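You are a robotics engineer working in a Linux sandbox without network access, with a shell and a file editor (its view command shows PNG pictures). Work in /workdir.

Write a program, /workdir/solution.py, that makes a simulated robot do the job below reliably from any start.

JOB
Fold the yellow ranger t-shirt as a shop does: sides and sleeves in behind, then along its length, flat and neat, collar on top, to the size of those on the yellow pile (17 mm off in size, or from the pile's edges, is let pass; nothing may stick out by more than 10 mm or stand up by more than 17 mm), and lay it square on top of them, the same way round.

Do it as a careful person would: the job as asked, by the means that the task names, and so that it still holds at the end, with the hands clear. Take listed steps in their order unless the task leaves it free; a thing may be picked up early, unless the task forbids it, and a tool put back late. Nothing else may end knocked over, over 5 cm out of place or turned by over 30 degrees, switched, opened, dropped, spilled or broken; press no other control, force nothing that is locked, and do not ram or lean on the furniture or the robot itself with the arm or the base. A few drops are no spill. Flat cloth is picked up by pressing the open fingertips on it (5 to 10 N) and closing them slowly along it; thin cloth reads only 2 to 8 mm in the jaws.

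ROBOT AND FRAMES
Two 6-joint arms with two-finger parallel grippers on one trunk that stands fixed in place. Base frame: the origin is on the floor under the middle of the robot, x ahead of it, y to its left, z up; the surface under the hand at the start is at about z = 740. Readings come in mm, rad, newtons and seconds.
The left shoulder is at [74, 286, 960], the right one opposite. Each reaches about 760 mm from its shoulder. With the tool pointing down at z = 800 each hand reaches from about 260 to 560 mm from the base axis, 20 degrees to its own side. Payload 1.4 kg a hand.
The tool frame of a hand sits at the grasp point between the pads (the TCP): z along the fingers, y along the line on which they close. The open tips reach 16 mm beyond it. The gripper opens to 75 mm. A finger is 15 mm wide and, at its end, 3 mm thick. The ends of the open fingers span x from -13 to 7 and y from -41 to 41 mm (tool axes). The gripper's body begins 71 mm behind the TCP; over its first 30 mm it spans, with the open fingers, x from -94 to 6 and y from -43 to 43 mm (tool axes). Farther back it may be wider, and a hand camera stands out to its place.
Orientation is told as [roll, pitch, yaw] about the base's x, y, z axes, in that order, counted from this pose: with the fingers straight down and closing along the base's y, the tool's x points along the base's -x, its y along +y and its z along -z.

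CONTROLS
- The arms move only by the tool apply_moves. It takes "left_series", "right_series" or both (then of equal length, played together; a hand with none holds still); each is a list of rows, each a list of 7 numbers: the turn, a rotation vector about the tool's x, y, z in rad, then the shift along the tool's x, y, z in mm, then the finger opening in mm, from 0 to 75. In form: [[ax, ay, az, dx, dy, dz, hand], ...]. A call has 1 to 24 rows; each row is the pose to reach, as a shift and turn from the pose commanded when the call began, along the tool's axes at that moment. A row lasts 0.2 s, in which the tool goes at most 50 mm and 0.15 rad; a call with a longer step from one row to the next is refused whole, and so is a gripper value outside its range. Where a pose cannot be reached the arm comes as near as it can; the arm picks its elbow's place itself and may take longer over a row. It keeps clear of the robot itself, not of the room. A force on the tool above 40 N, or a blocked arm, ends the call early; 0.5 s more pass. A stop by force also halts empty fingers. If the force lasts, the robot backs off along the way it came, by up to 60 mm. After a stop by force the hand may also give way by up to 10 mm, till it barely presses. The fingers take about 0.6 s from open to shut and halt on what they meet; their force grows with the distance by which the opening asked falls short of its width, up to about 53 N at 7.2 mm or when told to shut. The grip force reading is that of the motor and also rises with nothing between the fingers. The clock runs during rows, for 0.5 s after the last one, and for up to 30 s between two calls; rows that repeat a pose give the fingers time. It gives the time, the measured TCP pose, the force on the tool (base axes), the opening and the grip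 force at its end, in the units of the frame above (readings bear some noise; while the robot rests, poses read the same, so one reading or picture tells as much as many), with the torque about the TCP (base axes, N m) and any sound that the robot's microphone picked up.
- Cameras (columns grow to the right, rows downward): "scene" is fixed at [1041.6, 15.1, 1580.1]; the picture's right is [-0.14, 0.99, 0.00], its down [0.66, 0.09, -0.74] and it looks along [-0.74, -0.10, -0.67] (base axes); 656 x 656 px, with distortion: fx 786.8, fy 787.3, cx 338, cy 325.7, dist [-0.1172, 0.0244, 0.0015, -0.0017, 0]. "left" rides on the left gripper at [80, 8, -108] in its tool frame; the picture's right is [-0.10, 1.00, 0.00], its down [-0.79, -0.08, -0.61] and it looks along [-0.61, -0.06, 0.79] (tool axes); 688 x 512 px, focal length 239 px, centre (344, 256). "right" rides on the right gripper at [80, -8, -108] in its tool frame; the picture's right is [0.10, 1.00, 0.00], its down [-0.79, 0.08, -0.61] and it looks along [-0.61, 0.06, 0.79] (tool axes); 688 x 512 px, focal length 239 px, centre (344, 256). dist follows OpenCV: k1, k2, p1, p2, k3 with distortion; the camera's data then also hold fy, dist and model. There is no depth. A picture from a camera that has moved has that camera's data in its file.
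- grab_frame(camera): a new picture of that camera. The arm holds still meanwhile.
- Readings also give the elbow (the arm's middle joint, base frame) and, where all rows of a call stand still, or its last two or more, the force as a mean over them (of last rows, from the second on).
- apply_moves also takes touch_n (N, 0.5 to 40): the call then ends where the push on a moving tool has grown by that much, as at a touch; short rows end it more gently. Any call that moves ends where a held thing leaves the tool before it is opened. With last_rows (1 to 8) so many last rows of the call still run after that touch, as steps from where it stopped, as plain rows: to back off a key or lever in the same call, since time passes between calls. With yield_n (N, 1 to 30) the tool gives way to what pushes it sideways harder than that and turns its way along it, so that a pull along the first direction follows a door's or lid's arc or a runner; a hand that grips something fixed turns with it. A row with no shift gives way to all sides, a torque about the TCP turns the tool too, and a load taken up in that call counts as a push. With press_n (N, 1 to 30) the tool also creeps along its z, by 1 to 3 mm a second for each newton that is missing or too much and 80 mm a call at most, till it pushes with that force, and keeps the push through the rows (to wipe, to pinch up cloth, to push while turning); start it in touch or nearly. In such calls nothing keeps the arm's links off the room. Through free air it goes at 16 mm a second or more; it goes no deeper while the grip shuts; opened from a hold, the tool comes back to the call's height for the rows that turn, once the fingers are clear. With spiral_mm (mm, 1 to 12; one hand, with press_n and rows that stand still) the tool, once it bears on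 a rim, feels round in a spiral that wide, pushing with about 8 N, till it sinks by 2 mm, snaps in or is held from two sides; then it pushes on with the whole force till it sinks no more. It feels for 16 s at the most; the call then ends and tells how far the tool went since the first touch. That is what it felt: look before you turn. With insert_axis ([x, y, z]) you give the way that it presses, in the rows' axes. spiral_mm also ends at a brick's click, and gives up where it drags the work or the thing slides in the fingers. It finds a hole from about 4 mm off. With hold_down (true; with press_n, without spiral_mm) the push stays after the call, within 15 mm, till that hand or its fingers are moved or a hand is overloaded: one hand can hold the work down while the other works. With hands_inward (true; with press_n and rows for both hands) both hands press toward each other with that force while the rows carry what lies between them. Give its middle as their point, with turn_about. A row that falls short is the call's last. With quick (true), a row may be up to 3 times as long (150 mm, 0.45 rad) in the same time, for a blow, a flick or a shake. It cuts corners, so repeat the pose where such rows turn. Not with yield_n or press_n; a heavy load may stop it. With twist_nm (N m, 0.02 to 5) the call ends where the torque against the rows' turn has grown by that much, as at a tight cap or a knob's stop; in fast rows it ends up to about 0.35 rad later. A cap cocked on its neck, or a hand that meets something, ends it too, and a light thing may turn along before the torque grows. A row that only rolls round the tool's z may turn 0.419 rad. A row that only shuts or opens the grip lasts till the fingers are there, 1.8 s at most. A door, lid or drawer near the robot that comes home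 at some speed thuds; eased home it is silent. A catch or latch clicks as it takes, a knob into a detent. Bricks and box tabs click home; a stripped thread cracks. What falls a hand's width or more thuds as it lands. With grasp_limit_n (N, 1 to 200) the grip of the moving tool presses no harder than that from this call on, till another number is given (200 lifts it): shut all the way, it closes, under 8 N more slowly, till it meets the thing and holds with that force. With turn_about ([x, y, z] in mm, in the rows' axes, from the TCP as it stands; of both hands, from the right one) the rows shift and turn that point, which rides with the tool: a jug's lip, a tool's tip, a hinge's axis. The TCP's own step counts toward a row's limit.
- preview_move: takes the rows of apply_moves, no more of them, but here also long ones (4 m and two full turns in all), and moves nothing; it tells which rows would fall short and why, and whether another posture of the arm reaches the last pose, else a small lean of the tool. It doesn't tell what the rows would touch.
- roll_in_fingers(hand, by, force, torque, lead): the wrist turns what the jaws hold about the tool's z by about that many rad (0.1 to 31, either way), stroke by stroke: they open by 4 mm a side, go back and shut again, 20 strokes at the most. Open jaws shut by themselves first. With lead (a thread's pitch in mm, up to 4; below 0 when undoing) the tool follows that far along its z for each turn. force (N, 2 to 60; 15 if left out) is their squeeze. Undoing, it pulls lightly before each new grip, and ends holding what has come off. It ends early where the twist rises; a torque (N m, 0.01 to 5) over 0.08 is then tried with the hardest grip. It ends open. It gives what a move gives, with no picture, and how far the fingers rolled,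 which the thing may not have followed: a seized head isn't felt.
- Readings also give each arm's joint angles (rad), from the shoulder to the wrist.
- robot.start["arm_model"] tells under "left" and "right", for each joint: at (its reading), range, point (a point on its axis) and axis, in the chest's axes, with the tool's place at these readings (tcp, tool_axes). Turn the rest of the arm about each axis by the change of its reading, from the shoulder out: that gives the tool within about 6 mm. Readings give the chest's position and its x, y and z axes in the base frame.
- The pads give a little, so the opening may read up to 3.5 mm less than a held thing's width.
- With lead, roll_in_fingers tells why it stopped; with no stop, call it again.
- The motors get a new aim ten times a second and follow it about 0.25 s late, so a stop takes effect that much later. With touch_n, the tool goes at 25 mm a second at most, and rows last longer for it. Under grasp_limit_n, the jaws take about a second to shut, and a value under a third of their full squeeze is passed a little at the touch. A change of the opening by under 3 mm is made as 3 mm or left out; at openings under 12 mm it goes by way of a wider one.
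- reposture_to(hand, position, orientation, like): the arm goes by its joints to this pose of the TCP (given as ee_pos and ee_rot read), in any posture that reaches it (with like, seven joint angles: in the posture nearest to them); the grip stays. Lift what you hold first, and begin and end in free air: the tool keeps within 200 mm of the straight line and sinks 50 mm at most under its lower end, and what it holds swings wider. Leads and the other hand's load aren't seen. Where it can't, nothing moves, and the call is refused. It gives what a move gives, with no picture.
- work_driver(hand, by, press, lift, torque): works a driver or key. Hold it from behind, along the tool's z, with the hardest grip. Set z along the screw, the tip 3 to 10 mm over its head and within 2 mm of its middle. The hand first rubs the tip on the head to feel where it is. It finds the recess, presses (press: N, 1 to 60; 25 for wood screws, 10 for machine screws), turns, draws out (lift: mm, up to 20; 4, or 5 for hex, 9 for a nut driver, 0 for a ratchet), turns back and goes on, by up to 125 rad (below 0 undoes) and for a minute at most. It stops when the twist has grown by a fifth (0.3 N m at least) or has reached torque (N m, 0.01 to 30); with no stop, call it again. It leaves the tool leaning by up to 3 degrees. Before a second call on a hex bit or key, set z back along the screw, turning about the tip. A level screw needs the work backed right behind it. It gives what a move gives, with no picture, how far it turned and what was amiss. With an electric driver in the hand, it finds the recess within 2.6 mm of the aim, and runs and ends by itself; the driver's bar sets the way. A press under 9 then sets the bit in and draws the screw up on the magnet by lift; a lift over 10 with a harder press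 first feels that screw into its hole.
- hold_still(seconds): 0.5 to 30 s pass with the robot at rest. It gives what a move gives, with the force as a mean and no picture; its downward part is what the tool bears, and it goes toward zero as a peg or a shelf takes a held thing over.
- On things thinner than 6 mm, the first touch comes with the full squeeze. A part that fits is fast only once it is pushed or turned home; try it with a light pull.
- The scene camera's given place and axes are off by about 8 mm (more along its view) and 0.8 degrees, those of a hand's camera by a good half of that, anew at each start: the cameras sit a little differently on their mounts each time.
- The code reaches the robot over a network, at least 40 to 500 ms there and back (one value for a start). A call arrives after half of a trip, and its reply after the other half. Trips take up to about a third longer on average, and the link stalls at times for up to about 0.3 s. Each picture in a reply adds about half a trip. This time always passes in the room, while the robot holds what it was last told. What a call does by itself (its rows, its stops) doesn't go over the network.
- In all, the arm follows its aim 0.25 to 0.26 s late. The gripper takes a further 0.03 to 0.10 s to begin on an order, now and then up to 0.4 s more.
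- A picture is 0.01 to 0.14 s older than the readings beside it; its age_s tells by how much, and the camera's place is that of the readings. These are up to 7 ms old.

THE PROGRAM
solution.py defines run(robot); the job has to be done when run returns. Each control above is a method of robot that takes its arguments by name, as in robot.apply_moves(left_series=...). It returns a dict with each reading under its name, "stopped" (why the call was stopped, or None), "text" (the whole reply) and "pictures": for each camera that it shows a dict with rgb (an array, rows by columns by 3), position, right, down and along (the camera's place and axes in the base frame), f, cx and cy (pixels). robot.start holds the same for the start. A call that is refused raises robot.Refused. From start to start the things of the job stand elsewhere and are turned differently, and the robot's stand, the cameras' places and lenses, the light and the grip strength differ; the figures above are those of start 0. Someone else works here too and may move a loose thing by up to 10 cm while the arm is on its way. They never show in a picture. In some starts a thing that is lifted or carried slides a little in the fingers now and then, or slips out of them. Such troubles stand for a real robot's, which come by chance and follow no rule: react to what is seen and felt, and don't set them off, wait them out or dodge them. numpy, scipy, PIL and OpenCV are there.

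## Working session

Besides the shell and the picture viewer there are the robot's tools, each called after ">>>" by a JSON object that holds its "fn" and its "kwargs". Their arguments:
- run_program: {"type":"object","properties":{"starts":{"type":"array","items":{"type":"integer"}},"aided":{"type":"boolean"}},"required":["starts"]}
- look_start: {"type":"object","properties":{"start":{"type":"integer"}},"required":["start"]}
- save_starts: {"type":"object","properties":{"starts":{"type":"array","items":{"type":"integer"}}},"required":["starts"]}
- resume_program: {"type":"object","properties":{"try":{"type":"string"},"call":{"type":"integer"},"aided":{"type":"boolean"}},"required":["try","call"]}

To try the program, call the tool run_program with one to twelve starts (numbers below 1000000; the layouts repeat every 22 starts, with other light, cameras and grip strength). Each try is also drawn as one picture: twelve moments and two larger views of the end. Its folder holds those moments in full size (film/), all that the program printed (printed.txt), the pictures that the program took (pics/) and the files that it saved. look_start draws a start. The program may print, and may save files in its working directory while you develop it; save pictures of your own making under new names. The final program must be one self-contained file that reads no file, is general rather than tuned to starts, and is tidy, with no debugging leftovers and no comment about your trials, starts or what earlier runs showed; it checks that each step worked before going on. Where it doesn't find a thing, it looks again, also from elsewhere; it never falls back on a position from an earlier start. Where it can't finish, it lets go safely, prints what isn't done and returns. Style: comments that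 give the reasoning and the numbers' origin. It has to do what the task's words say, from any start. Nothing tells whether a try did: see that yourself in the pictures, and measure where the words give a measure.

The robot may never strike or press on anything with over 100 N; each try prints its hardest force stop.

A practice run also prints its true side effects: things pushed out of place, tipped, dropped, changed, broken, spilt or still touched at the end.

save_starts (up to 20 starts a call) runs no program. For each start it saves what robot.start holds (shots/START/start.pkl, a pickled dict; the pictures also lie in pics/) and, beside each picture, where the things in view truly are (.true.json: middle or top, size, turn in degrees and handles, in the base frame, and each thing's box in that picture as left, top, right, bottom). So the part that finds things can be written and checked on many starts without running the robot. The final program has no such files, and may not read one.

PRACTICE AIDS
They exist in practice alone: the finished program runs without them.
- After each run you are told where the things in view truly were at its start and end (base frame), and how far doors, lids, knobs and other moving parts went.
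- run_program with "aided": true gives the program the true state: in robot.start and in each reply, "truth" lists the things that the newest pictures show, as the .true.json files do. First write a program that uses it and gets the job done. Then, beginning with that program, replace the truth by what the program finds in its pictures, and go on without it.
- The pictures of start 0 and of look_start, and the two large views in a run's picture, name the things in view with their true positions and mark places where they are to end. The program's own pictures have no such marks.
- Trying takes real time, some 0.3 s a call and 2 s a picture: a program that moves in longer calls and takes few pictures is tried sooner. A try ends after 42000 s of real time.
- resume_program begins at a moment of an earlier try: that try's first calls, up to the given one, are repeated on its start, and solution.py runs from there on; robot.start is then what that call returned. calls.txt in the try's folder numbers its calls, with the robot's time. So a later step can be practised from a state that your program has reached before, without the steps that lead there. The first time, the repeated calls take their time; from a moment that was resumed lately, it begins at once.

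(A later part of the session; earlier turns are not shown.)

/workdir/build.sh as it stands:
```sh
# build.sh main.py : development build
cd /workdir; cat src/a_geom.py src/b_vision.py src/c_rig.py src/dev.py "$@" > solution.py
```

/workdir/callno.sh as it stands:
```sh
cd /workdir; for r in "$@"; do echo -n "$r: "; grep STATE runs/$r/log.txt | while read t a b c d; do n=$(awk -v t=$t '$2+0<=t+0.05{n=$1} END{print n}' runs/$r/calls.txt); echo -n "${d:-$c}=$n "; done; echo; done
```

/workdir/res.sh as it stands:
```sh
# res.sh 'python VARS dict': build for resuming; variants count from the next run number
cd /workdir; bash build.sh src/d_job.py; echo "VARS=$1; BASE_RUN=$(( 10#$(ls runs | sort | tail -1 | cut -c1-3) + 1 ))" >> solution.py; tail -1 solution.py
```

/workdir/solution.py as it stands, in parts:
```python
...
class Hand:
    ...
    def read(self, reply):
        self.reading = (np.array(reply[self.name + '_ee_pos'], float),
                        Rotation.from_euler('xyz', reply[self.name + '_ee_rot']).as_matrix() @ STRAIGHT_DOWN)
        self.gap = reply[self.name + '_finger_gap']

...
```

```bash
cd /workdir && cat src/a_geom.py src/c_rig.py
```

```text
import re
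from itertools import product, takewhile

import cv2
import numpy as np
from scipy import ndimage
from scipy.optimize import least_squares
from scipy.spatial import cKDTree
from scipy.spatial.transform import Rotation
from scipy.stats import theilslopes

# Lengths are mm and angles rad, in the base frame. A place on the shirt is
# (a, b): a from the hem toward the collar, b to the left of the middle line.

HANDS = ('left', 'right')
SIDE = {'left': 1, 'right': -1}
UP = np.array([0, 0, 1.0])
TABLE = 743.0       # height of the fingertips on one flat shirt on the table
PILE_TOP = 802.0    # three folded shirts of 21 mm on the table
FOLDED = np.array([229.0, 189.0])   # length and width of a shirt on the pile

# Half the outline of the spread shirt, from the middle of the hem round to the
# back of the neck, measured in the hand cameras' pictures.
HALF_SHIRT = np.array([(0, 0), (0, 166.4), (264, 167), (248, 204), (342, 264), (399, 166),
                       (438, 66), (450, 55), (441, 39), (436, 14), (435, 0)], float)
SHIRT = np.vstack([HALF_SHIRT[1:], (HALF_SHIRT[1:-1] * [1, -1])[::-1]])

rad = np.radians


class Failed(Exception):
    """A step did not work and cannot be made good."""


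# ------------------------------------------------------------------ geometry

def unit(angle):
    return np.array([np.cos(angle), np.sin(angle)])


def perp(u):
    return np.array([-u[1], u[0]])


def bearing(u):
    return np.arctan2(u[1], u[0])


def wrap(angle):
    return (angle + np.pi) % (2 * np.pi) - np.pi


def norm(x):
    return np.linalg.norm(x, axis=-1)


def turn(vector):
    """Rotation matrix of a rotation vector."""
    return cv2.Rodrigues(np.asarray(vector, float))[0]


def turn_vector(matrix):
    return Rotation.from_matrix(matrix).as_rotvec()


class Frame:
    """An origin and a direction in the table's plane."""

    def __init__(self, origin, angle):
        self.origin, self.angle = np.array(origin, float), float(angle)
        self.u = unit(angle)
        self.v = perp(self.u)

    def at(self, a, b):
        return self.origin + a * self.u + b * self.v

    def local(self, points):
        return (points - self.origin) @ np.array([self.u, self.v]).T

    def world(self, points):
        return self.origin + points @ np.array([self.u, self.v])

    def __repr__(self): return '(%.0f,%.0f %.1f)' % (*self.origin, np.degrees(self.angle))  #dev


def between(start, end, share):
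    """The frame part of the way along the circular arc from one frame to another."""
    swing = wrap(end.angle - start.angle)
    chord = Frame((0, 0), (share - 1) * swing / 2).world(end.origin - start.origin)
    length = share * np.sinc(share * swing / 2 / np.pi) / np.sinc(swing / 2 / np.pi)
    return Frame(start.origin + length * chord, start.angle + share * swing)


# ---------------------------------------------------------------- kinematics
# A "station" of a hand is [x, y, z, yaw, lean x, lean y]: the point between the
# fingertips, the hand's turn about the vertical, and the angle and direction in
# which the fingers point away from straight down. Stations interpolate linearly.
# The link lengths and joint ranges are those of robot.start["arm_model"].

STRAIGHT_DOWN = np.diag([-1.0, 1, -1])
TIPS = np.array([-1.0, 0, 16])          # between the fingertips, in tool axes
WRIST = np.array([-44.1, 0, -166.3])    # where the last two axes meet, in tool axes
# Outer corners of the gripper's body, its rail and its camera, in tool axes.
HAND_CORNERS = np.array([(x, y * side, z) for side in (1, -1) for x, y, z in (
    (-94, 43, -71), (-94, 43, -130), (10, 65, -90), (100, 25, -95))], float)
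BASE = {hand: np.array([60.0, 300 * SIDE[hand]]) for hand in HANDS}   # first axes
BEAM_EDGE = np.array([165.0, 845])      # x and z of the trunk's upper front edge
UPPER_ARM, FOREARM, WRIST_LINK, SHOULDER_OUT, SHOULDER_Z = 264.0, 252.2, 74.0, 20.0, 960.0
# Motor torque over the joints' give when pressing on the table, in N mm a rad.
STIFFNESS = np.array([80e3, 80e3, 80e3, 10e3, 10e3, 10e3])


def pose_of(k):
    R = turn([k[5], -k[4], 0]) @ turn([0, 0, k[3]]) @ STRAIGHT_DOWN
    return k[:3] - R @ TIPS, R


def station_of(p, R, yaw_near=0.0):
    z = R[:, 2]
    across = max(norm(z[:2]), 1e-9)
    lean = z[:2] / across * np.arctan2(across, -z[2])
    yaw = bearing((turn([lean[1], -lean[0], 0]).T @ R @ STRAIGHT_DOWN)[:, 0])
    return np.r_[p + R @ TIPS, yaw_near + wrap(yaw - yaw_near), lean]


def moved(k, xy=(0, 0), z=0.0):
    return k + np.r_[xy, z, 0, 0, 0]


def posture(hand, p, R):
    """Elbow-up solution: the arm's stretch, its joint angles, their axes and points on these."""
    wrist, z = p + R @ WRIST, R[:, 2]
    azimuth = bearing(wrist[:2] - BASE[hand])
    out, across = np.r_[unit(azimuth), 0], np.r_[perp(unit(azimuth)), 0]
    link = z - (z @ across) * across
    link /= norm(link)
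    shoulder = np.r_[BASE[hand], SHOULDER_Z] + SHOULDER_OUT * out
    pitch_point = wrist - WRIST_LINK * link
    span = pitch_point - shoulder
    stretch = norm(span)
    at_shoulder = np.arccos(np.clip((UPPER_ARM**2 + stretch**2 - FOREARM**2) / (2 * UPPER_ARM * stretch), -1, 1))
    at_elbow = np.arccos(np.clip((UPPER_ARM**2 + FOREARM**2 - stretch**2) / (2 * UPPER_ARM * FOREARM), -1, 1))
    q2 = np.arctan2(span @ out, span[2]) - at_shoulder
    q3 = np.pi - at_elbow + 0.24        # the forearm is cranked by 0.24 rad
    q4 = np.arctan2(link @ out, link[2]) % (2 * np.pi) - q2 - q3
    swing = np.cross(across, link)
    q6 = np.arctan2(np.cross(swing, R[:, 0]) @ z, swing @ R[:, 0])
    elbow = shoulder + UPPER_ARM * (np.sin(q2) * out + np.cos(q2) * UP)
    return (stretch, np.array([azimuth, q2, q3, q4, np.arcsin(z @ across), q6]),
            np.array([UP, across, across, across, swing, z]),
            np.array([shoulder - SHOULDER_OUT * out, shoulder, elbow, pitch_point, wrist, wrist]))


def displaced(p, R, axes, points, error):
    """The tool's pose when the joints stand off their readings by small offsets.

    The readings are trimmed so that a hand that points straight down in front of its
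    shoulder is where it reads: a fixed shift cancels the wrist's offsets there."""
    spin = axes * error[:6, None]
    trim = error[13:16] - error[3:6] @ TRIMMED[3:]
    return p + np.cross(spin, p - points).sum(0) + trim, turn(spin.sum(0)) @ R


def tool_travel(p, R):
    """How the tool of the left arm moves with each joint, in mm a rad."""
    axes, points = posture('left', p, R)[2:]
    return np.cross(axes, p - points)


TRIMMED = tool_travel(np.array([400.0, 300, 780]), STRAIGHT_DOWN)


# -------------------------------------------------------------------- motion

class Hand:
    """One arm: its latest readings, its errors, and the station it was last sent to."""

    def __init__(self, name, start):
        self.name, self.side, self.error = name, SIDE[name], NO_ERROR
        self.read(start)
        p, R = self.reading
        place, axes = camera_pose(start['pictures'][name])
        self.mount = (R.T @ (place - p), R.T @ axes)
        self.key, self.opening = station_of(p, R), 75.0

    def read(self, reply):
        self.reading = (np.array(reply[self.name + '_ee_pos'], float),
                        Rotation.from_euler('xyz', reply[self.name + '_ee_rot']).as_matrix() @ STRAIGHT_DOWN)
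        self.gap = reply[self.name + '_finger_gap']

    def true_pose(self, p, R):
        return displaced(p, R, *posture(self.name, p, R)[2:], self.error)

    def command(self, k):
        """The pose to ask for, so that the hand truly gets to the station."""
        p, R = pose_of(k)
        return displaced(p, R, *posture(self.name, p, R)[2:], -self.error)

    def recalibrate(self, error):
        asked = self.command(self.key)
        self.error = error
        self.key = station_of(*self.true_pose(*asked), self.key[3])

    def where(self):
        return station_of(*self.true_pose(*self.reading), self.key[3])

    def joints(self, k):
        """The joint readings at a station, as the robot counts them."""
        q = posture(self.name, *self.command(k))[1]
        return [-self.side * q[0], q[1], 0.0, q[2], q[3], np.pi / 2 + self.side * q[4], -self.side * q[5]]

    def slack(self, k):
        """How far a station is inside the arm's limits, about in rad; negative if outside."""
        stretch, q, _, _ = posture(self.name, *self.command(k))
        return min((502 - stretch) / 200, q[1] + 1.4, 2.95 - q[2], 1.48 - abs(q[3]), 1.98 - abs(q[5]))

    def clearance(self, k):
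        """How far the camera and the wrist stay from the beam that carries the arms, on slack's scale."""
        p, R = self.command(k)
        return min(norm(np.maximum((p + R @ point)[[0, 2]] - BEAM_EDGE, 0)) - radius
                   for point, radius in ((self.mount[0], 32), (WRIST, 58))) / 200

    def ease(self, stations):
        return min(min(self.slack(k), self.clearance(k)) for k in stations)

    def pressing(self, k, force):
        """The station to ask for, so that the soft arm stands at k while it pushes with a force."""
        p, R = pose_of(k)
        axes, points = posture(self.name, p, R)[2:]
        gives = np.cross(axes, k[:3] - points) @ force / STIFFNESS
        for axis, point, give in zip(axes[::-1], points[::-1], gives[::-1]):
            p, R = point + turn(give * axis) @ (p - point), turn(give * axis) @ R
        return station_of(p, R, k[3])

    def first_in_reach(self, stations):
        tried = []
        for k in stations:
            tried.append((self.slack(k), k))
            if tried[-1][0] >= 0:
                break
        return max(tried, key=lambda t: t[0])[1]

    def outward(self, xy):
        return unit(bearing(xy - BASE[self.name]))

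    def station(self, xy, z, yaw, lean=(0, 0), level=False):
        """The station with the least extra outward lean that brings it into reach.

        With level, the hand leans only about its closing line, so that both tips
        stay at one height, as a pinch needs."""
        out = self.outward(np.array(xy))
        if level:
            out = unit(yaw) * np.sign(unit(yaw) @ out)
        return self.first_in_reach(np.r_[xy, z, yaw, lean + extra * out]
                                   for extra in np.arange(0, 0.8 if level else 1.1, 0.04))

    def within_reach(self, k):
        return self.station(k[:2], k[2], k[3], k[4:])


class Rig:
    """Both arms, moved from station to station."""

    def __init__(self, robot):
        self.robot = robot
        self.left, self.right = self.hands = [Hand(name, robot.start) for name in HANDS]
        self.reply = robot.start  #dev

    def other(self, hand):
        return self.left if hand is self.right else self.right

    def take_in(self, reply):
        for hand in self.hands:
            hand.read(reply)
        self.reply = reply  #dev
        return reply

    def jump(self, hand, k):
        """Go by the joints through free air, or straight if the robot finds no such way."""
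        if hand.slack(k) < -0.1:
            D.say('UNREACHABLE', hand.name, k.round(2), hand.slack(k))  #dev
            raise Failed('the %s hand cannot reach its place' % hand.name)
        p, R = hand.command(k)
        try:
            # The hand's errors hold only for the posture that they were measured in.
            self.take_in(self.robot.reposture_to(
                hand=hand.name, position=p.tolist(), like=[float(q) for q in hand.joints(k)],
                orientation=Rotation.from_matrix(R @ STRAIGHT_DOWN).as_euler('xyz').tolist()))
            hand.key = k.copy()
            D.note(self, [hand])  #dev
            if norm(np.array(self.reply[hand.name + '_joint angles']) - hand.joints(k)) > 0.3: D.say('POSTURE', self.reply[hand.name + '_joint angles'], np.round(hand.joints(k), 2))  #dev
        except self.robot.Refused as e:
            D.say('REFUSED jump', hand.name, k.round(2), hand.slack(k), e)  #dev
            self.go({hand: [k]})

    def bring(self, stations):
        """Bring both hands to their stations after a look, the looking hand first, as it is in the other's way."""
        for hand in self.right, self.left:
            self.jump(hand, stations[hand])

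    def play(self, rows, **options):
        """Run rows of (station, opening) for each hand; False if the robot stopped them."""
        count = len(next(iter(rows.values())))
        for first in range(0, count, 24):
            series = {}
            for hand, path in rows.items():
                p0, R0 = hand.command(hand.key)
                poses = [(*hand.command(k), opening) for k, opening in path[first:first + 24]]
                series[hand.name + '_series'] = [
                    [*turn_vector(R0.T @ R).tolist(), *(R0.T @ (p - p0)).tolist(), float(opening)]
                    for p, R, opening in poses]
                if min(hand.slack(k) for k, _ in path[first:first + 24:2]) < -0.04: D.bad(hand, path)  #dev
            reply = self.take_in(self.robot.apply_moves(**series, **options))
            row = re.search(r'row (\d+)', reply['stopped'] or '')
            last = min(count, first + (int(row.group(1)) if row else 24)) - 1
            for hand, path in rows.items():
                hand.key, hand.opening = path[last][0].copy(), path[last][1]
            D.note(self, rows)  #dev
            astray = [hand for hand in rows if reply['stopped'] or (
                hand.name + ' hand out of reach' in reply['text'] and norm((hand.where() - hand.key)[:3]) > 15)]
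            for hand in astray:
                hand.key = hand.where()
            # Cloth that settles in the jaws is also reported as lost, so then the
            # move goes on, and the caller checks the grip afterwards.
            if reply['stopped'] and ('left the tool' not in reply['stopped'] or options):
                return False
            if reply['stopped'] or (astray and last < count - 1):
                return self.go({hand: [k for k, _ in path[last + (not reply['stopped']):]] for hand, path in rows.items()},
                               opening={hand: path[-1][1] for hand, path in rows.items()}, **options)
        return True

    def go(self, ways, speed=150, opening=None, dwell=0, **options):
        """Move through each hand's list of stations, all hands in step."""
        ways = {hand: np.array([hand.key, *way]) for hand, way in ways.items()}
        need = 1e-3
        for way in ways.values():
            poses = [pose_of(k) for k in way]
            # A row lasts 0.2 s and may go 50 mm and 0.15 rad; a margin is kept.
            need = np.maximum(need, [max(norm(q - p) / min(0.2 * speed, 40), norm(turn_vector(R.T @ S)) / 0.12)
                                     for (p, R), (q, S) in zip(poses, poses[1:])])
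        marks = np.r_[0, np.cumsum(need)]
        times = np.r_[np.linspace(0, marks[-1], int(np.ceil(marks[-1])) + 1)[1:], [marks[-1]] * dwell]
        rows = {}
        for hand, way in ways.items():
            width = hand.opening if opening is None else opening[hand] if isinstance(opening, dict) else opening
            rows[hand] = [(np.array([np.interp(t, marks, x) for x in way.T]), width) for t in times]
        return self.play(rows, **options)

    def park(self, hand):
        """High up and to its own side, out of the other hand's way and view."""
        k = hand.station((300, 430 * hand.side), 1010, rad(-30 * hand.side))
        if norm((hand.key - k)[:3]) > 40:
            self.jump(hand, k)

    def view(self, hand):
        reply = self.robot.grab_frame(camera=hand.name)
        D.keep(self, hand, reply)  #dev
        return View(hand, reply['pictures'][hand.name])

    def look(self, hand, xy, yaw, distance=440, z=TABLE, alone=True):
        """A picture of a place from as nearly straight above as the arm reaches."""
        if alone:
            self.park(self.other(hand))
        # The middle of the part of the picture that the fingers leave free.
        sight = np.array([-np.sin(rad(11)), 0, np.cos(rad(11))])

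        def aimed(tilt):
            k = np.r_[0, 0, 0, yaw, tilt * hand.outward(xy) - rad(11) * unit(yaw)]
            p, R = pose_of(k)
            k[:3] = np.r_[xy, z] - distance * R @ sight - R @ hand.mount[0] - p
            return k

        self.jump(hand, hand.first_in_reach(map(aimed, sorted(np.arange(-0.4, 1.0, 0.04), key=abs))))
        if hand.opening < 75:
            self.play({hand: [(hand.key, 75.0)] * 2})
        return self.view(hand)

    def pinch(self, grips, opening, anchor=np.zeros(2), press=7):
        """Press the open tips on the cloth at the stations, from above, and gather the cloth between them.

        The finger on the side of anchor stays where it is while the other comes to it.
        Two hands pinch together only as mirror images, as they share the push's axis."""
        self.go({hand: [moved(k, z=30), moved(k, z=12)] for hand, k in grips.items()}, opening=opening)
        # Most of what the joints' friction leaves over is taken out on the last stretch.
        low = {}
        for hand, k in grips.items():
            miss = np.clip((hand.key - hand.where())[:3], -10, 10)
            low[hand] = moved(k, 0.8 * miss[:2], 3 + 0.5 * miss[2])
        self.go({hand: [k] for hand, k in low.items()})
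        # A leaning hand skids along its lean as the soft joints give, so it pushes against that.
        axes = {hand: np.r_[-0.7 * k[4:], -1] for hand, k in low.items()}
        axis = np.mean([hand.command(k)[1].T @ axes[hand] for hand, k in low.items()], 0)
        push = dict(press_n=press, insert_axis=(axis / norm(axis)).tolist())
        self.play({hand: [(k, opening)] * 3 for hand, k in low.items()}, **push)
        # Steps of 7 mm close slowly; under 12 mm the gripper can only be shut outright.
        # The tiny shuffle keeps the tool moving, so that the push is kept up.
        widths = [*np.linspace(opening, 13, round((opening - 13) / 7) + 1)[1:], 0, 0]
        pressed = self.play({hand: [(moved(k, anchor * (opening - width) / 2 + 0.7 * (i % 2 == 0) * unit(k[3])), width)
                                    for i, width in enumerate(widths)] for hand, k in low.items()}, **push)
        if not pressed or max(hand.gap for hand in grips) > 12:
            self.play({hand: [(hand.key, 0)] * 2 for hand in grips})
        # The push has sunk the commanded pose by some 30 mm, the arm being soft.
        self.go({hand: [moved(hand.key, -36 * axis[:2], 36) if pressed else moved(hand.key, z=8)]
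                 for hand, axis in axes.items()})
        for hand, axis in axes.items():
            if pressed:
                hand.key[:3] += (hand.key[2] - hand.where()[2] - 4) * axis
            D.say('PINCH', hand.name, 'op', opening, 'gap', hand.gap)  #dev

    def touch_down(self, stations, load, opening, depth=22):
        """Sink past the expected touch, then ease back to load mm beyond it; gives that height."""
        self.go({hand: [moved(k, z=10)] for hand, k in stations.items()}, opening=opening)
        self.go({hand: [moved(k, z=-depth)] for hand, k in stations.items()}, speed=45)
        heights = {hand: hand.where()[2] - load for hand in stations}
        self.go({hand: [moved(k, z=heights[hand] - k[2])] for hand, k in stations.items()})
        return heights

    def skim(self, hand, start, end):
        """Slide a leaning fingertip forward just over the table, on which it would dig in.

        The joints' friction lets the hand wander by 5 mm, so its height is put right step by step."""
        share, rise = 0, 6
        for _ in range(14):
            k = start + share * (end - start)
            free = self.go({hand: [moved(k, z=rise)]}, speed=60, **(dict(touch_n=12) if share else {}))
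            miss = k[2] - hand.where()[2]
            if not free:
                start, end, rise = moved(start, z=0.5), moved(end, z=0.5), max(rise + 2, 6)
                self.go({hand: [moved(hand.key, z=8)]})
            elif share == 1:
                return
            elif share or miss < 1:
                share, rise = min(1, share + 0.2), rise + 0.8 * min(miss, 2) - 2 * (share == 0)
            else:
                rise += 2
        raise Failed('the finger did not get under the shirt')

    def release(self, hands, away, sweep, opening=28):
        """Let pinched cloth go so that its standing ridge falls over toward away.

        The finger on that side opens while the other stays; then that one strokes the ridge over."""
        rows = {}
        for hand in hands:
            side = pose_of(hand.key)[1][:, 1]
            side = side * np.sign(side[:2] @ away)
            side[2] = max(side[2], 0)
            rows[hand] = [(moved(hand.key, side[:2] * width / 2, side[2] * width / 2), width)
                          for width in (opening / 2, opening)]
        self.play(rows)
        self.go({hand: [hand.station(hand.key[:2] + away * sweep * share, hand.key[2] + rise, hand.key[3], hand.key[4:])
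                        for share, rise in ((0.5, 5), (1, 10), (1, 40), (0.5, 80))] for hand in hands}, speed=130)
```

```bash
cd /workdir && cat src/b_vision.py src/dev.py; bash callno.sh $(cd runs; ls -d 028_*); cat dev/sum.sh dev/lg.sh dev/tr.sh; df -h /workdir | tail -1
```

```text
# -------------------------------------------------------------------- vision

def colour_masks(rgb):
    """The smoothed picture, and where it shows cloth and bare table.

    Yellow cloth and its green print lack blue, which tells them from the grey
    table in any light; orange wood lacks green as well."""
    image = cv2.GaussianBlur(rgb.astype(np.float32), (0, 0), 0.8) + 2
    r, g, b = np.moveaxis(image, 2, 0)
    cloth = (b < 0.62 * g) & (g > 0.66 * r) & (g > 30)
    cloth = cv2.morphologyEx(cloth.astype(np.uint8), cv2.MORPH_OPEN, np.ones((3, 3), np.uint8)) > 0
    bare = (b > 0.7 * g) & (g > 0.75 * np.median(g[cloth] if cloth.any() else g))
    return image, cloth, bare


def cloth_edges(image, cloth):
    """Sub-pixel points where cloth borders on bare table, and their outward normals."""
    contours, _ = cv2.findContours(cloth.astype(np.uint8), cv2.RETR_EXTERNAL, cv2.CHAIN_APPROX_NONE)
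    steps = np.arange(-4, 4.1, 0.5)
    points, normals = [np.zeros((0, 2))], [np.zeros((0, 2))]
    for contour in contours:
        if cv2.contourArea(contour) < 300:
            continue
        line = ndimage.gaussian_filter1d(contour[:, 0].astype(float), 2, axis=0, mode='wrap')
        along = np.roll(line, -2, 0) - np.roll(line, 2, 0)
        out = along[:, ::-1] * [-1, 1] / (norm(along)[:, None] + 1e-9)
        probe = line[:, None] + steps[:, None] * out[:, None]
        g, b = (ndimage.map_coordinates(image[..., c], [probe[..., 1], probe[..., 0]], order=1, mode='nearest')
                for c in (1, 2))
        yellow = g - b
        inner, outer = yellow[:, :3].mean(1), yellow[:, -3:].mean(1)
        # Outside must lie table, not the picture's border or a dark finger.
        good = (((probe > 1) & (probe < np.array(cloth.shape[::-1]) - 2)).all((1, 2))
                & (g[:, -1] > 0.62 * g[:, 0]) & (b[:, -1] > 0.66 * g[:, -1]) & (inner - outer > 12))
        share = np.clip((yellow - outer[:, None]) / (inner - outer + 1e-6)[:, None], 0, 1)
        points.append((line + (share.sum(1) * 0.5 - 3.8)[:, None] * out)[good])
        normals.append(out[good])
    return np.vstack(points), np.vstack(normals)


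class View:
    """One picture of a hand camera, with what is needed to lay it onto a level plane."""

    def __init__(self, hand, picture):
        self.hand = hand
        self.focal, self.centre = picture['f'], np.array([picture['cx'], picture['cy']])
        place, axes = camera_pose(picture)
        R = axes @ hand.mount[1].T
        self.tool = (place - R @ hand.mount[0], R)
        self.joints = posture(hand.name, *self.tool)[2:]
        self.image, self.cloth, self.bare = colour_masks(picture['rgb'])
        self.edge, self.outward = cloth_edges(self.image, self.cloth)

    def camera(self, error=None):
        """Place, axes and focal length of the camera, put right by the hand's errors."""
        e = self.hand.error if error is None else error
        p, R = displaced(*self.tool, *self.joints, e)
        return (p + R @ (self.hand.mount[0] + e[6:9]), R @ self.hand.mount[1] @ turn(e[9:12]),
                self.focal * (1 + e[12]))

    def on_plane(self, pixels, z, error=None):
        place, axes, focal = self.camera(error)
        rays = np.c_[(pixels - self.centre) / focal, np.ones(len(pixels))] @ axes.T
        return place[:2] + rays[:, :2] * ((z - place[2]) / np.minimum(rays[:, 2], -1e-3))[:, None]

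    def pixels(self, xy, z):
        place, axes, focal = self.camera()
        q = (np.concatenate([xy, np.full_like(xy[..., :1], z)], -1) - place) @ axes
        return q[..., :2] / np.maximum(q[..., 2:], 1) * focal + self.centre

    def sample(self, layer, xy, z):
        at = self.pixels(xy, z).astype(np.float32)
        return cv2.remap(layer.astype(np.float32), at[..., 0], at[..., 1], cv2.INTER_LINEAR)

    def outline(self, z):
        """The cloth's edge on the plane z: points, outward normals and a pixel's size in mm."""
        points = self.on_plane(self.edge, z)
        along = self.on_plane(self.edge + self.outward[:, ::-1] * [-1, 1], z) - points
        out = self.on_plane(self.edge + self.outward, z) - points
        normals = along[:, ::-1] * [-1, 1] / (norm(along)[:, None] + 1e-9)
        size = (normals * out).sum(1)
        return points, normals * np.sign(size)[:, None], np.abs(size)

    def edge_beyond(self, xy, outward, z, reach=30):
        """How far the cloth's edge lies from a point in the direction outward, or None."""
        points, normals, _ = self.outline(z)
        ahead, aside = Frame(xy, bearing(outward)).local(points).T
        near = (abs(ahead) < reach) & (abs(aside) < 7) & (normals @ outward > 0.3)
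        return float(np.median(ahead[near])) if near.sum() >= 4 else None

    def print_middle(self, xy, z):
        """The middle of the green print within a folded shirt's reach of a point, or None."""
        grid = xy + 2.0 * np.stack(np.mgrid[-70:71, -70:71], -1)
        green = self.sample(self.cloth & (self.image[..., 1] > 1.1 * self.image[..., 0]), grid, z) > 0.5
        return grid[green].mean(0) if green.sum() > 150 else None

    def fingertips(self):
        """Pixels of the two wide-open fingertips, or None."""
        light = self.image[..., :2].max(2)
        tips = []
        for x, y in np.round(self.tip_pixels(NO_ERROR)).astype(int):
            patch = light[y - 22:y + 40, x - 25:x + 26]
            dark, bright = np.percentile(patch, [8, 70])
            labels, count = ndimage.label(patch < dark + 0.35 * (bright - dark))
            if bright < 1.4 * dark or not labels[-1].any():
                return None
            rows, columns = np.nonzero(labels == np.bincount(labels[-1][labels[-1] > 0]).argmax())
            if rows.min() == 0:
                return None
            tips.append([x - 25 + columns[rows <= rows.min() + 2].mean(), y - 22 + rows.min()])
        return np.array(tips)

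    def tip_pixels(self, error):
        q = (OPEN_TIPS - self.hand.mount[0] - error[6:9]) @ (self.hand.mount[1] @ turn(error[9:12]))
        return q[:, :2] / q[:, 2:] * self.focal * (1 + error[12]) + self.centre


# The corners of the open fingertips that stand highest in the picture, in tool axes.
OPEN_TIPS = np.array([[3.0, -39.3, 16], [3.0, 39.3, 16]])

# Spread of a hand's errors: six joint offsets, the camera's shift and turn on its
# mount, its focal length, and a shift of the whole arm. They follow the stated
# tolerances: degrees in the wrist, millimetres and half a degree for the camera.
ERROR_SPREAD = np.r_[rad([0.8, 0.4, 0.5, 2.7, 1.5, 2.4]), 3, 3, 6, rad([0.3] * 3), 0.01, 2, 4, 2]
NO_ERROR = np.zeros(len(ERROR_SPREAD))


def camera_pose(picture):
    u, _, vt = np.linalg.svd(np.array([picture['right'], picture['down'], picture['along']]).T)
    return np.array(picture['position'], float), u @ vt


class Template:
    """An outline, clockwise seen from above, as dense points with outward normals."""

    def __init__(self, corners):
        points, normals = [], []
        for a, b in zip(corners, np.roll(corners, -1, 0)):
            count = max(1, int(norm(b - a)))
            points.append(a + ((np.arange(count) + 0.5) / count)[:, None] * (b - a))
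            normals.append(np.tile(perp(b - a) / norm(b - a), (count, 1)))
        self.corners, self.points, self.normals = corners, np.vstack(points), np.vstack(normals)
        # Normals count in the match, so that an edge is not taken for the one that faces it.
        self.tree = cKDTree(np.c_[self.points, 15 * self.normals])

    def match(self, frame, points, normals):
        """For edge points: the distance to the outline, and its nearest points and normals."""
        distance, index = self.tree.query(np.c_[frame.local(points), 15 * frame.local(normals + frame.origin)])
        return distance, self.points[index], self.normals[index]

    def fit(self, frame, points, normals, reach=(60, 40, 25, 15, 12, 12)):
        """Pull the frame onto the edge points; also gives the share of the outline that is seen there."""
        for limit in reach:
            distance, near, facing = self.match(frame, points, normals)
            use = distance < limit
            if use.sum() < 30:
                return frame, 0.0
            q, n = frame.local(points[use]), facing[use]
            gap = ((q - near[use]) * n).sum(1)
            weight = 1 / np.sqrt(1 + (4 * gap / limit)**2)
            lever = (q[:, 0] * n[:, 1] - q[:, 1] * n[:, 0]) / 200
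            A = np.c_[n, lever] * weight[:, None]
            da, db, swing = np.linalg.solve(A.T @ A + 0.3 * np.eye(3), A.T @ (gap * weight))
            frame = Frame(frame.at(da, db), frame.angle + swing / 200)
        return frame, float(np.mean(cKDTree(frame.local(points)).query(self.points)[0] < 8))

    def agreement(self, frame, points, normals):
        """The share of the edge points near the outline that lie right on it."""
        distance = self.match(frame, points, normals)[0]
        return float(np.sum(distance < 10) / max(np.sum(distance < 40), 30))

    def search(self, views, z, ignore=()):
        """The frame in which the outline best covers cloth and is ringed by table; and a score, 1 at best."""
        cell, corner, size = 8.0, np.array([-200.0, -1100]), 93
        grid = corner + cell * np.stack(np.mgrid[:170, :250], -1)
        evidence = np.zeros(grid.shape[:2], np.float32)
        for view in views:
            evidence += view.sample(view.cloth.astype(int) - view.bare, grid, z)
        evidence = np.clip(evidence, -1, 1)
        for polygon in ignore:
            cv2.fillPoly(evidence, [np.round((polygon - corner) / cell)[:, ::-1].astype(np.int32)], 0)
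        middle, best = self.points.mean(0), (-1, None)
        for angle in rad(np.arange(-180, 180, 6)):
            inside = np.zeros((size, size), np.float32)
            polygon = Frame((size // 2, size // 2), angle).world((self.corners - middle) / cell)
            cv2.fillPoly(inside, [np.round(polygon[:, ::-1]).astype(np.int32)], 1)
            kernel = 2 * inside - cv2.dilate(inside, np.ones((9, 9), np.uint8))
            score = cv2.filter2D(evidence, -1, kernel, borderType=cv2.BORDER_CONSTANT) / np.abs(kernel).sum()
            i = np.unravel_index(score.argmax(), score.shape)
            if score[i] > best[0]:
                best = (score[i], Frame(Frame(grid[i], angle).at(*-middle), angle))
        return best[1], float(best[0])


def calibrate(views, shirt):
    """Fit the shirt's frame and both hands' errors to all pictures of the spread shirt.

    The readings are off by degrees, which is centimetres on the table. The shirt is
    a flat target of known outline, and the fingertips show how each camera is mounted."""
    hands = list({view.hand.name: view.hand for view in views}.values())
    tips = [view.fingertips() for view in views]
    for limit in (70, 35, 18, 12):
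        matches = []
        for view in views:
            points, normals, size = (x[::3] for x in view.outline(TABLE))
            distance, near, facing = SPREAD.match(shirt, points, normals)
            use = (distance < limit) & (size < 8)
            matches.append((view.edge[::3][use], near[use], facing[use], size[use]))

        def unpack(x):
            return Frame(x[:2], x[2] / 200), {h.name: e * ERROR_SPREAD for h, e in zip(hands, x[3:].reshape(len(hands), -1))}

        def residuals(x):
            frame, errors = unpack(x)
            parts = []
            for view, tip, (pixels, near, facing, size) in zip(views, tips, matches):
                error = errors[view.hand.name]
                gap = ((frame.local(view.on_plane(pixels, TABLE, error)) - near) * facing).sum(1) / (size + 0.7)
                # Neighbouring edge points share their errors, hence the small weight.
                parts.append(0.4 * gap / (1 + (8 * gap / limit)**2)**0.25)
                if tip is not None:
                    parts.append(np.tanh((view.tip_pixels(error) - tip).ravel() / 15) * 7)
            return np.concatenate(parts + [x[3:]])

        x = np.r_[shirt.origin, shirt.angle * 200, np.concatenate([h.error / ERROR_SPREAD for h in hands])]
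        shirt, errors = unpack(least_squares(residuals, x, max_nfev=6).x)
        for hand in hands:
            hand.recalibrate(errors[hand.name])
    return shirt


class Oblong(Frame):
    """A roughly oblong outline. The frame sits in the middle of its rear edge."""

    def __init__(self, points, normals, angle):
        # Four times the normals' direction is the same on all four sides.
        angle += np.angle(np.exp(4j * (np.arctan2(normals[:, 1], normals[:, 0]) - angle)).sum()) / 4
        for _ in range(3):
            frame = Frame((0, 0), angle)
            q, n = frame.local(points), frame.local(normals)
            sides = [q[n @ facing > 0.8] for facing in ((-1, 0), (1, 0), (0, 1), (0, -1))]
            if min(map(len, sides)) < 15:
                raise Failed('the cloth does not show four edges')
            slopes = [theilslopes(*side[::max(1, len(side) // 60)].T[::-1])[0] for side in sides[2:]]
            angle += np.mean(slopes)
        rear, front, left, right = (np.median(side[:, i // 2]) for i, side in enumerate(sides))
        super().__init__(frame.at(rear, (left + right) / 2), frame.angle)
        self.length, self.width = front - rear, left - right
        self.points, self.normals = self.local(points), n
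        self.middle = self.at(self.length / 2, 0)

    def side_at(self, a, side):
        """Where the left (side 1) or the right (side -1) edge runs at a."""
        near = (abs(self.points[:, 0] - a) < 30) & (side * self.normals[:, 1] > 0.7)
        return np.median(self.points[near, 1]) if near.sum() > 4 else side * self.width / 2

    def __repr__(self): return Frame.__repr__(self) + ' %.0f x %.0f' % (self.length, self.width)  #dev


SPREAD = Template(SHIRT)
ON_PILE = Template(np.array([(-1, 1), (1, 1), (1, -1), (-1, -1)]) * FOLDED / 2)


import os, pickle, time, sys, traceback
class Dev:
    def __init__(s):
        s.log=open('log.txt','w'); s.t0=time.time(); s.pics=[]; s.t=0; s.truth=None; s.pile=None; s.P={}
        m=re.search(r'start(\d+)',os.getcwd()); s.start=int(m.group(1)) if m else -1
    def say(s,*a): print('%5.1f w%4d'%(s.t,time.time()-s.t0),*a,file=s.log,flush=True)
    def who(s):
        n=[]; f=sys._getframe(2)
        while f and len(n)<2:
            if f.f_code.co_name not in('play','go','view','note','keep','<listcomp>','look'): n.append(f.f_code.co_name)
            f=f.f_back
        return '/'.join(n[::-1])
    def note(s,rig,hs):
        r=rig.reply; s.t=r['t']; f=lambda a:','.join('%d'%x for x in np.round(a))
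        s.say(s.who(),'|',' | '.join('%s %s e %s F %s g %.1f'%(h.name[0],f(h.where()[:3]),f((h.where()-h.key)[:3]),f(r[h.name+'_wrist_force']),h.gap) for h in hs),(r['stopped'] or '')[:70],[l[:110] for l in r['text'].split('\n') if 'short' in l or 'sound' in l] or '')
    def keep(s,rig,hand,r,name=None,cam=None):
        cam=cam or hand.name; p=dict(r['pictures'][cam]); name=name or s.who().split('/')[-1]
        p['raw']={k:v for k,v in p.items() if k!='rgb'}; p['error']=hand.error.copy(); p['mount']=hand.mount; p['truth']=r.get('truth'); p['key']=hand.key.copy()
        if cam!='scene':
            v=View.__new__(View); v.hand=hand; v.focal=p['f']; c,A=camera_pose(p); R=A@hand.mount[1].T; v.tool=(c-R@hand.mount[0],R); v.joints=posture(hand.name,*v.tool)[2:]
            c,A,f=v.camera(); p.update(position=c,right=A[:,0],down=A[:,1],along=A[:,2],f=f)
        s.pics.append((name,cam,p)); pickle.dump(s.pics,open('pics.pkl','wb'))
        for t in r.get('truth') or []:
            if 'ranger' in t['name']: s.truth=t
            if 'folded' in t['name'] and t['centre'][2]>785: s.pile=t
            if 'folded' in t['name']: s.P[int((t['centre'][2]-740)//21)]=t
    def shot(s,rig,name,*cams):
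        for c in cams: s.keep(rig,rig.left if c=='left' else rig.right,rig.robot.grab_frame(camera=c),name,c)
        s.tell(name)
    def name(s,name):
        if name=='H': s.piles('home')
        s.pics[-1]=(name,)+s.pics[-1][1:]; pickle.dump(s.pics,open('pics.pkl','wb')); s.tell(name)
    def tell(s,name):
        t=s.truth; f=lambda a:str(np.array(a).astype(int).tolist()).replace(' ','')
        if t: s.say('TRUE',name,'top',t['top_z'],'c',f(t['centre']),'own',f(t['own_corners']),'neck',f(t['neck']),'hd',s.heading(t),'cor',f(np.array(t['corners'])[:,:2]),'pile',s.pile and (f(s.pile['centre']),s.pile['yaw']+90))
    def heading(s,t):
        c=np.array(t['corners'])[:,:2]; e=np.roll(c,-1,0)-c; return round(np.degrees(np.angle(((e[:,0]+1j*e[:,1])**4).sum())/4),1)
    def bad(s,hand,path):
        k=min((k for k,_ in path),key=hand.slack); st,q,_,_=posture(hand.name,*hand.command(k)); v=[(502-st)/200,q[1]+1.4,2.95-q[2],1.48-abs(q[3]),1.98-abs(q[5])]
        s.say('PATH slack',hand.name[0],round(min(v),2),'s2346'[int(np.argmin(v))],k[:3].round(),np.degrees(k[3:]).round())
    def rear(s,rig,Q=None,plan=None):
        if s.truth is None: s.pile={'centre':[0,0],'yaw':0}; return plan
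        t=s.truth; h=np.array(t['own_corners'])[:2,:2]; f=Frame((h.mean(0)+np.array(t['neck'][:2]))/2,bearing(h[0]-h[1]))
        if Q is not None: s.q=f.local(Q)
        return f.world(s.q)
    K=0.35
    def true_pile(s): return Frame(Frame(s.pile['centre'][:2],rad(s.pile['yaw']+90)).at(-111,0),rad(s.pile['yaw']+90))
    def true_packet(s,near):
        c=np.array(s.truth['corners'])[:,:2]; h=rad(s.heading(s.truth)); h=near+wrap(4*(h-near))/4; f=Frame((0,0),h); q=f.local(c); a=np.sort(q[:,0]); b=np.sort(q[:,1])
        return Frame(f.at(a[:2].mean(),b.mean()),h),a[2:].mean()-a[:2].mean(),b[2:].mean()-b[:2].mean()
    def piles(s,name):
        if len(s.P)<3: return
        f=Frame(s.P[0]['centre'][:2],rad(s.P[0]['yaw']+90)); s.say('PILE',name,f,*[(*f.local(np.array(s.P[i]['centre'][:2])).round().astype(int).tolist(),int(s.P[i]['yaw']-s.P[0]['yaw'])) for i in(1,2)])
    def rel(s):
        if s.truth is None: return
        N=s.true_pile(); t,l,w=s.true_packet(N.angle); s.say('REL nose',N.local(t.origin).round(),'neck',N.local(np.array(s.truth['neck'][:2])).round(),'turn',round(np.degrees(t.angle-N.angle),1),'size',round(l),round(w),'top',s.truth['top_z'])
    def pick(s,*a): return a[s.V%len(a)]
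    def save(s,job,step):
        F=lambda f:(type(f).__name__,dict(f.__dict__)); d={k:(('F',)+F(v) if isinstance(v,Frame) else ('H',v.name) if isinstance(v,Hand) else ('V',v)) for k,v in job.__dict__.items() if k not in('rig','views','first_views')}
        pickle.dump((d,[dict(h.__dict__) for h in job.rig.hands],s.t),open('state_%s.pkl'%step,'wb')); s.say('STATE',step)
    def resume(s,robot):
        t0=robot.start['t']
        if t0<5: return None,0
        import glob
        f=[f for f in sorted(glob.glob('/workdir/runs/*_start%d/state_*.pkl'%s.start)) if abs(pickle.load(open(f,'rb'))[2]-t0)<0.06][0]; s.say('RESUMED',f); s.t=t0
        d,hs,t=pickle.load(open(f,'rb')); job=Job.__new__(Job); rig=job.rig=Rig.__new__(Rig); rig.robot=robot; rig.reply=robot.start; rig.hands=[]
        for x in hs: h=Hand.__new__(Hand); h.__dict__=x; rig.hands.append(h)
        rig.left,rig.right=rig.hands; job.views=job.first_views=[]; s.V=int(re.search(r'(\d+)_start',os.getcwd()).group(1))-BASE_RUN
        for k,v in d.items():
            if v[0]=='F': C=globals()[v[1]]; x=C.__new__(C); x.__dict__=v[2]
            else: x=getattr(rig,v[1]) if v[0]=='H' else v[1]
            setattr(job,k,x)
        step=f.split('state_')[1][:-4]
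        return job,STEPS.index('bring_pile_near' if step=='lay_on_pile' and not hasattr(job,'home') else step)
    def var(s,name,default):
        v=VARS.get(name); v=default if v is None else v[s.V%len(v)]
        if name in VARS and name not in('STOP','Y','U'): s.say('VAR',name,v)
        return v
VARS={}; BASE_RUN=0; STEPS=['turn_over','fold_second_side','swing_round','fold_in_half','bring_pile_near','lay_on_pile','square_up','put_pile_back']
D=Dev()
028_start4158: turn_over=21 fold_second_side=39 swing_round=60 fold_in_half=71 
028_start4165: turn_over=21 fold_second_side=39 swing_round=60 fold_in_half=71 lay_on_pile=91 square_up=125 
028_start4182: turn_over=21 fold_second_side=39 swing_round=60 fold_in_half=71 lay_on_pile=91 square_up=125 
028_start4199: turn_over=21 fold_second_side=40 swing_round=61 fold_in_half=72 lay_on_pile=92 square_up=124 
028_start4211: turn_over=21 fold_second_side=40 swing_round=61 fold_in_half=72 lay_on_pile=92 square_up=126 
028_start4213: turn_over=21 fold_second_side=39 swing_round=60 fold_in_half=71 lay_on_pile=91 square_up=123 
028_start4228: turn_over=21 fold_second_side=39 swing_round=60 fold_in_half=71 lay_on_pile=91 square_up=122 
028_start4244: turn_over=21 fold_second_side=40 swing_round=61 fold_in_half=72 lay_on_pile=92 square_up=124 
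028_start4246: turn_over=21 fold_second_side=39 swing_round=60 fold_in_half=71 lay_on_pile=99 square_up=131 
028_start4261: turn_over=21 fold_second_side=39 swing_round=60 fold_in_half=71 lay_on_pile=91 square_up=123 
028_start4274: turn_over=21 fold_second_side=40 swing_round=61 fold_in_half=72 lay_on_pile=92 square_up=124 
028_start4282: turn_over=21 fold_second_side=39 swing_round=60 fold_in_half=71 lay_on_pile=91 square_up=124 
b=$1; shift; for d in /workdir/runs/${b}_start*; do s=${d##*start}; echo -n "$s L$((s%22)): "; grep -h "after S\|packet (\|OPT\|PINCH\|WAY\|TOUCH\|REL\|placed \|stopped\|Failed:\|Error" $d/log.txt | grep -v "measure_placed |" | sed -E 's/^ *[0-9.]+ w *[0-9]+ //; s/PINCH (.).* op [0-9]+ gap /\1/; s/after S.*first/S/; s/ tip \[.*\]//; s/packet \(.* (.*)\)/\n  pk \1/; s/placed [a-z]* nose.* size/sz/; s/.*(stopped).{11}.*: (.{14}).*/\1 \2/; s/REL/\n  REL/; s/\.([] ])/\1/g; s/  +/ /g; s/\[ /[/g; s/pile moved/pm/' | tr '\n' ';' | sed 's/;;/\n  /g' ; echo; done
# lg.sh run pattern n : compact log lines from the pattern on
grep -A$3 -m1 "$2" /workdir/runs/$1/log.txt | sed -E 's/^ *([0-9.]+) w *[0-9]+ /\1 /; s/run\/[a-z_]*//; s/[a-z_]*\/([a-z_]*) \|/\1/; s/ \((right|left) hand\): the force.*//; s/ cor .*//' | cut -c1-${4:-170}
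grep -h "TRUE\|PROBE\|placed\|WAY\|packet\|PINCH\|Error\|Failed\|stopped\|VAR\|drawn\|edge" /workdir/runs/$1/log.txt | sed -E 's/^ *[0-9.]+ w *[0-9]+ //; s/ cor .* pile/ pile/; s/TRUE //; s/\[\[[0-9]+, .*\]\] //' | cut -c1-200
/dev/vda        252G  5.6G   76G   7% /
```

```bash
cd /workdir && bash res.sh "{}" && python -c "import ast;ast.parse(open('solution.py').read())"
```

```text
VARS={}; BASE_RUN=34
```

>>> {"fn": "resume_program", "kwargs": {"try": "028_start4282", "call": 91, "aided": true}}

```text
start 4282: the program ran to its end; ended at 231 s after 61 calls; force stops 0; side effects: none; picture: runs/034_start4282/film.png
truly, at the start (base frame, mm): yellow ranger t-shirt middle [537.0, 94.0, 742.0], its own corners (two of the hem, then the upper outer ends) [[278.0, 213.0, 742.0], [342.0, -114.0, 742.0], [698.0, -132.0, 743.0], [601.0, 364.0, 743.0]], the middle of its top edge [736.0, 133.0, 742.0], 100% lying open; folded yellow t-shirt middle [400.0, -286.0, 792.0], turned -84.0 degrees; folded yellow t-shirt middle [412.0, -282.0, 771.0], turned -83.0 degrees; folded yellow t-shirt middle [406.0, -279.0, 750.0], turned -86.0 degrees
truly, at the end (base frame, mm): yellow ranger t-shirt middle [392.0, -287.0, 817.0], its own corners (two of the hem, then the upper outer ends) [[470.0, -246.0, 804.0], [456.0, -302.0, 812.0], [400.0, -277.0, 814.0], [397.0, -328.0, 836.0]], the middle of its top edge [484.0, -281.0, 804.0], 26% lying open; folded yellow t-shirt middle [400.0, -286.0, 792.0], turned -84.0 degrees; folded yellow t-shirt middle [412.0, -282.0, 771.0], turned -83.0 degrees; folded yellow t-shirt middle [406.0, -279.0, 750.0], turned -86.0 degrees
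```

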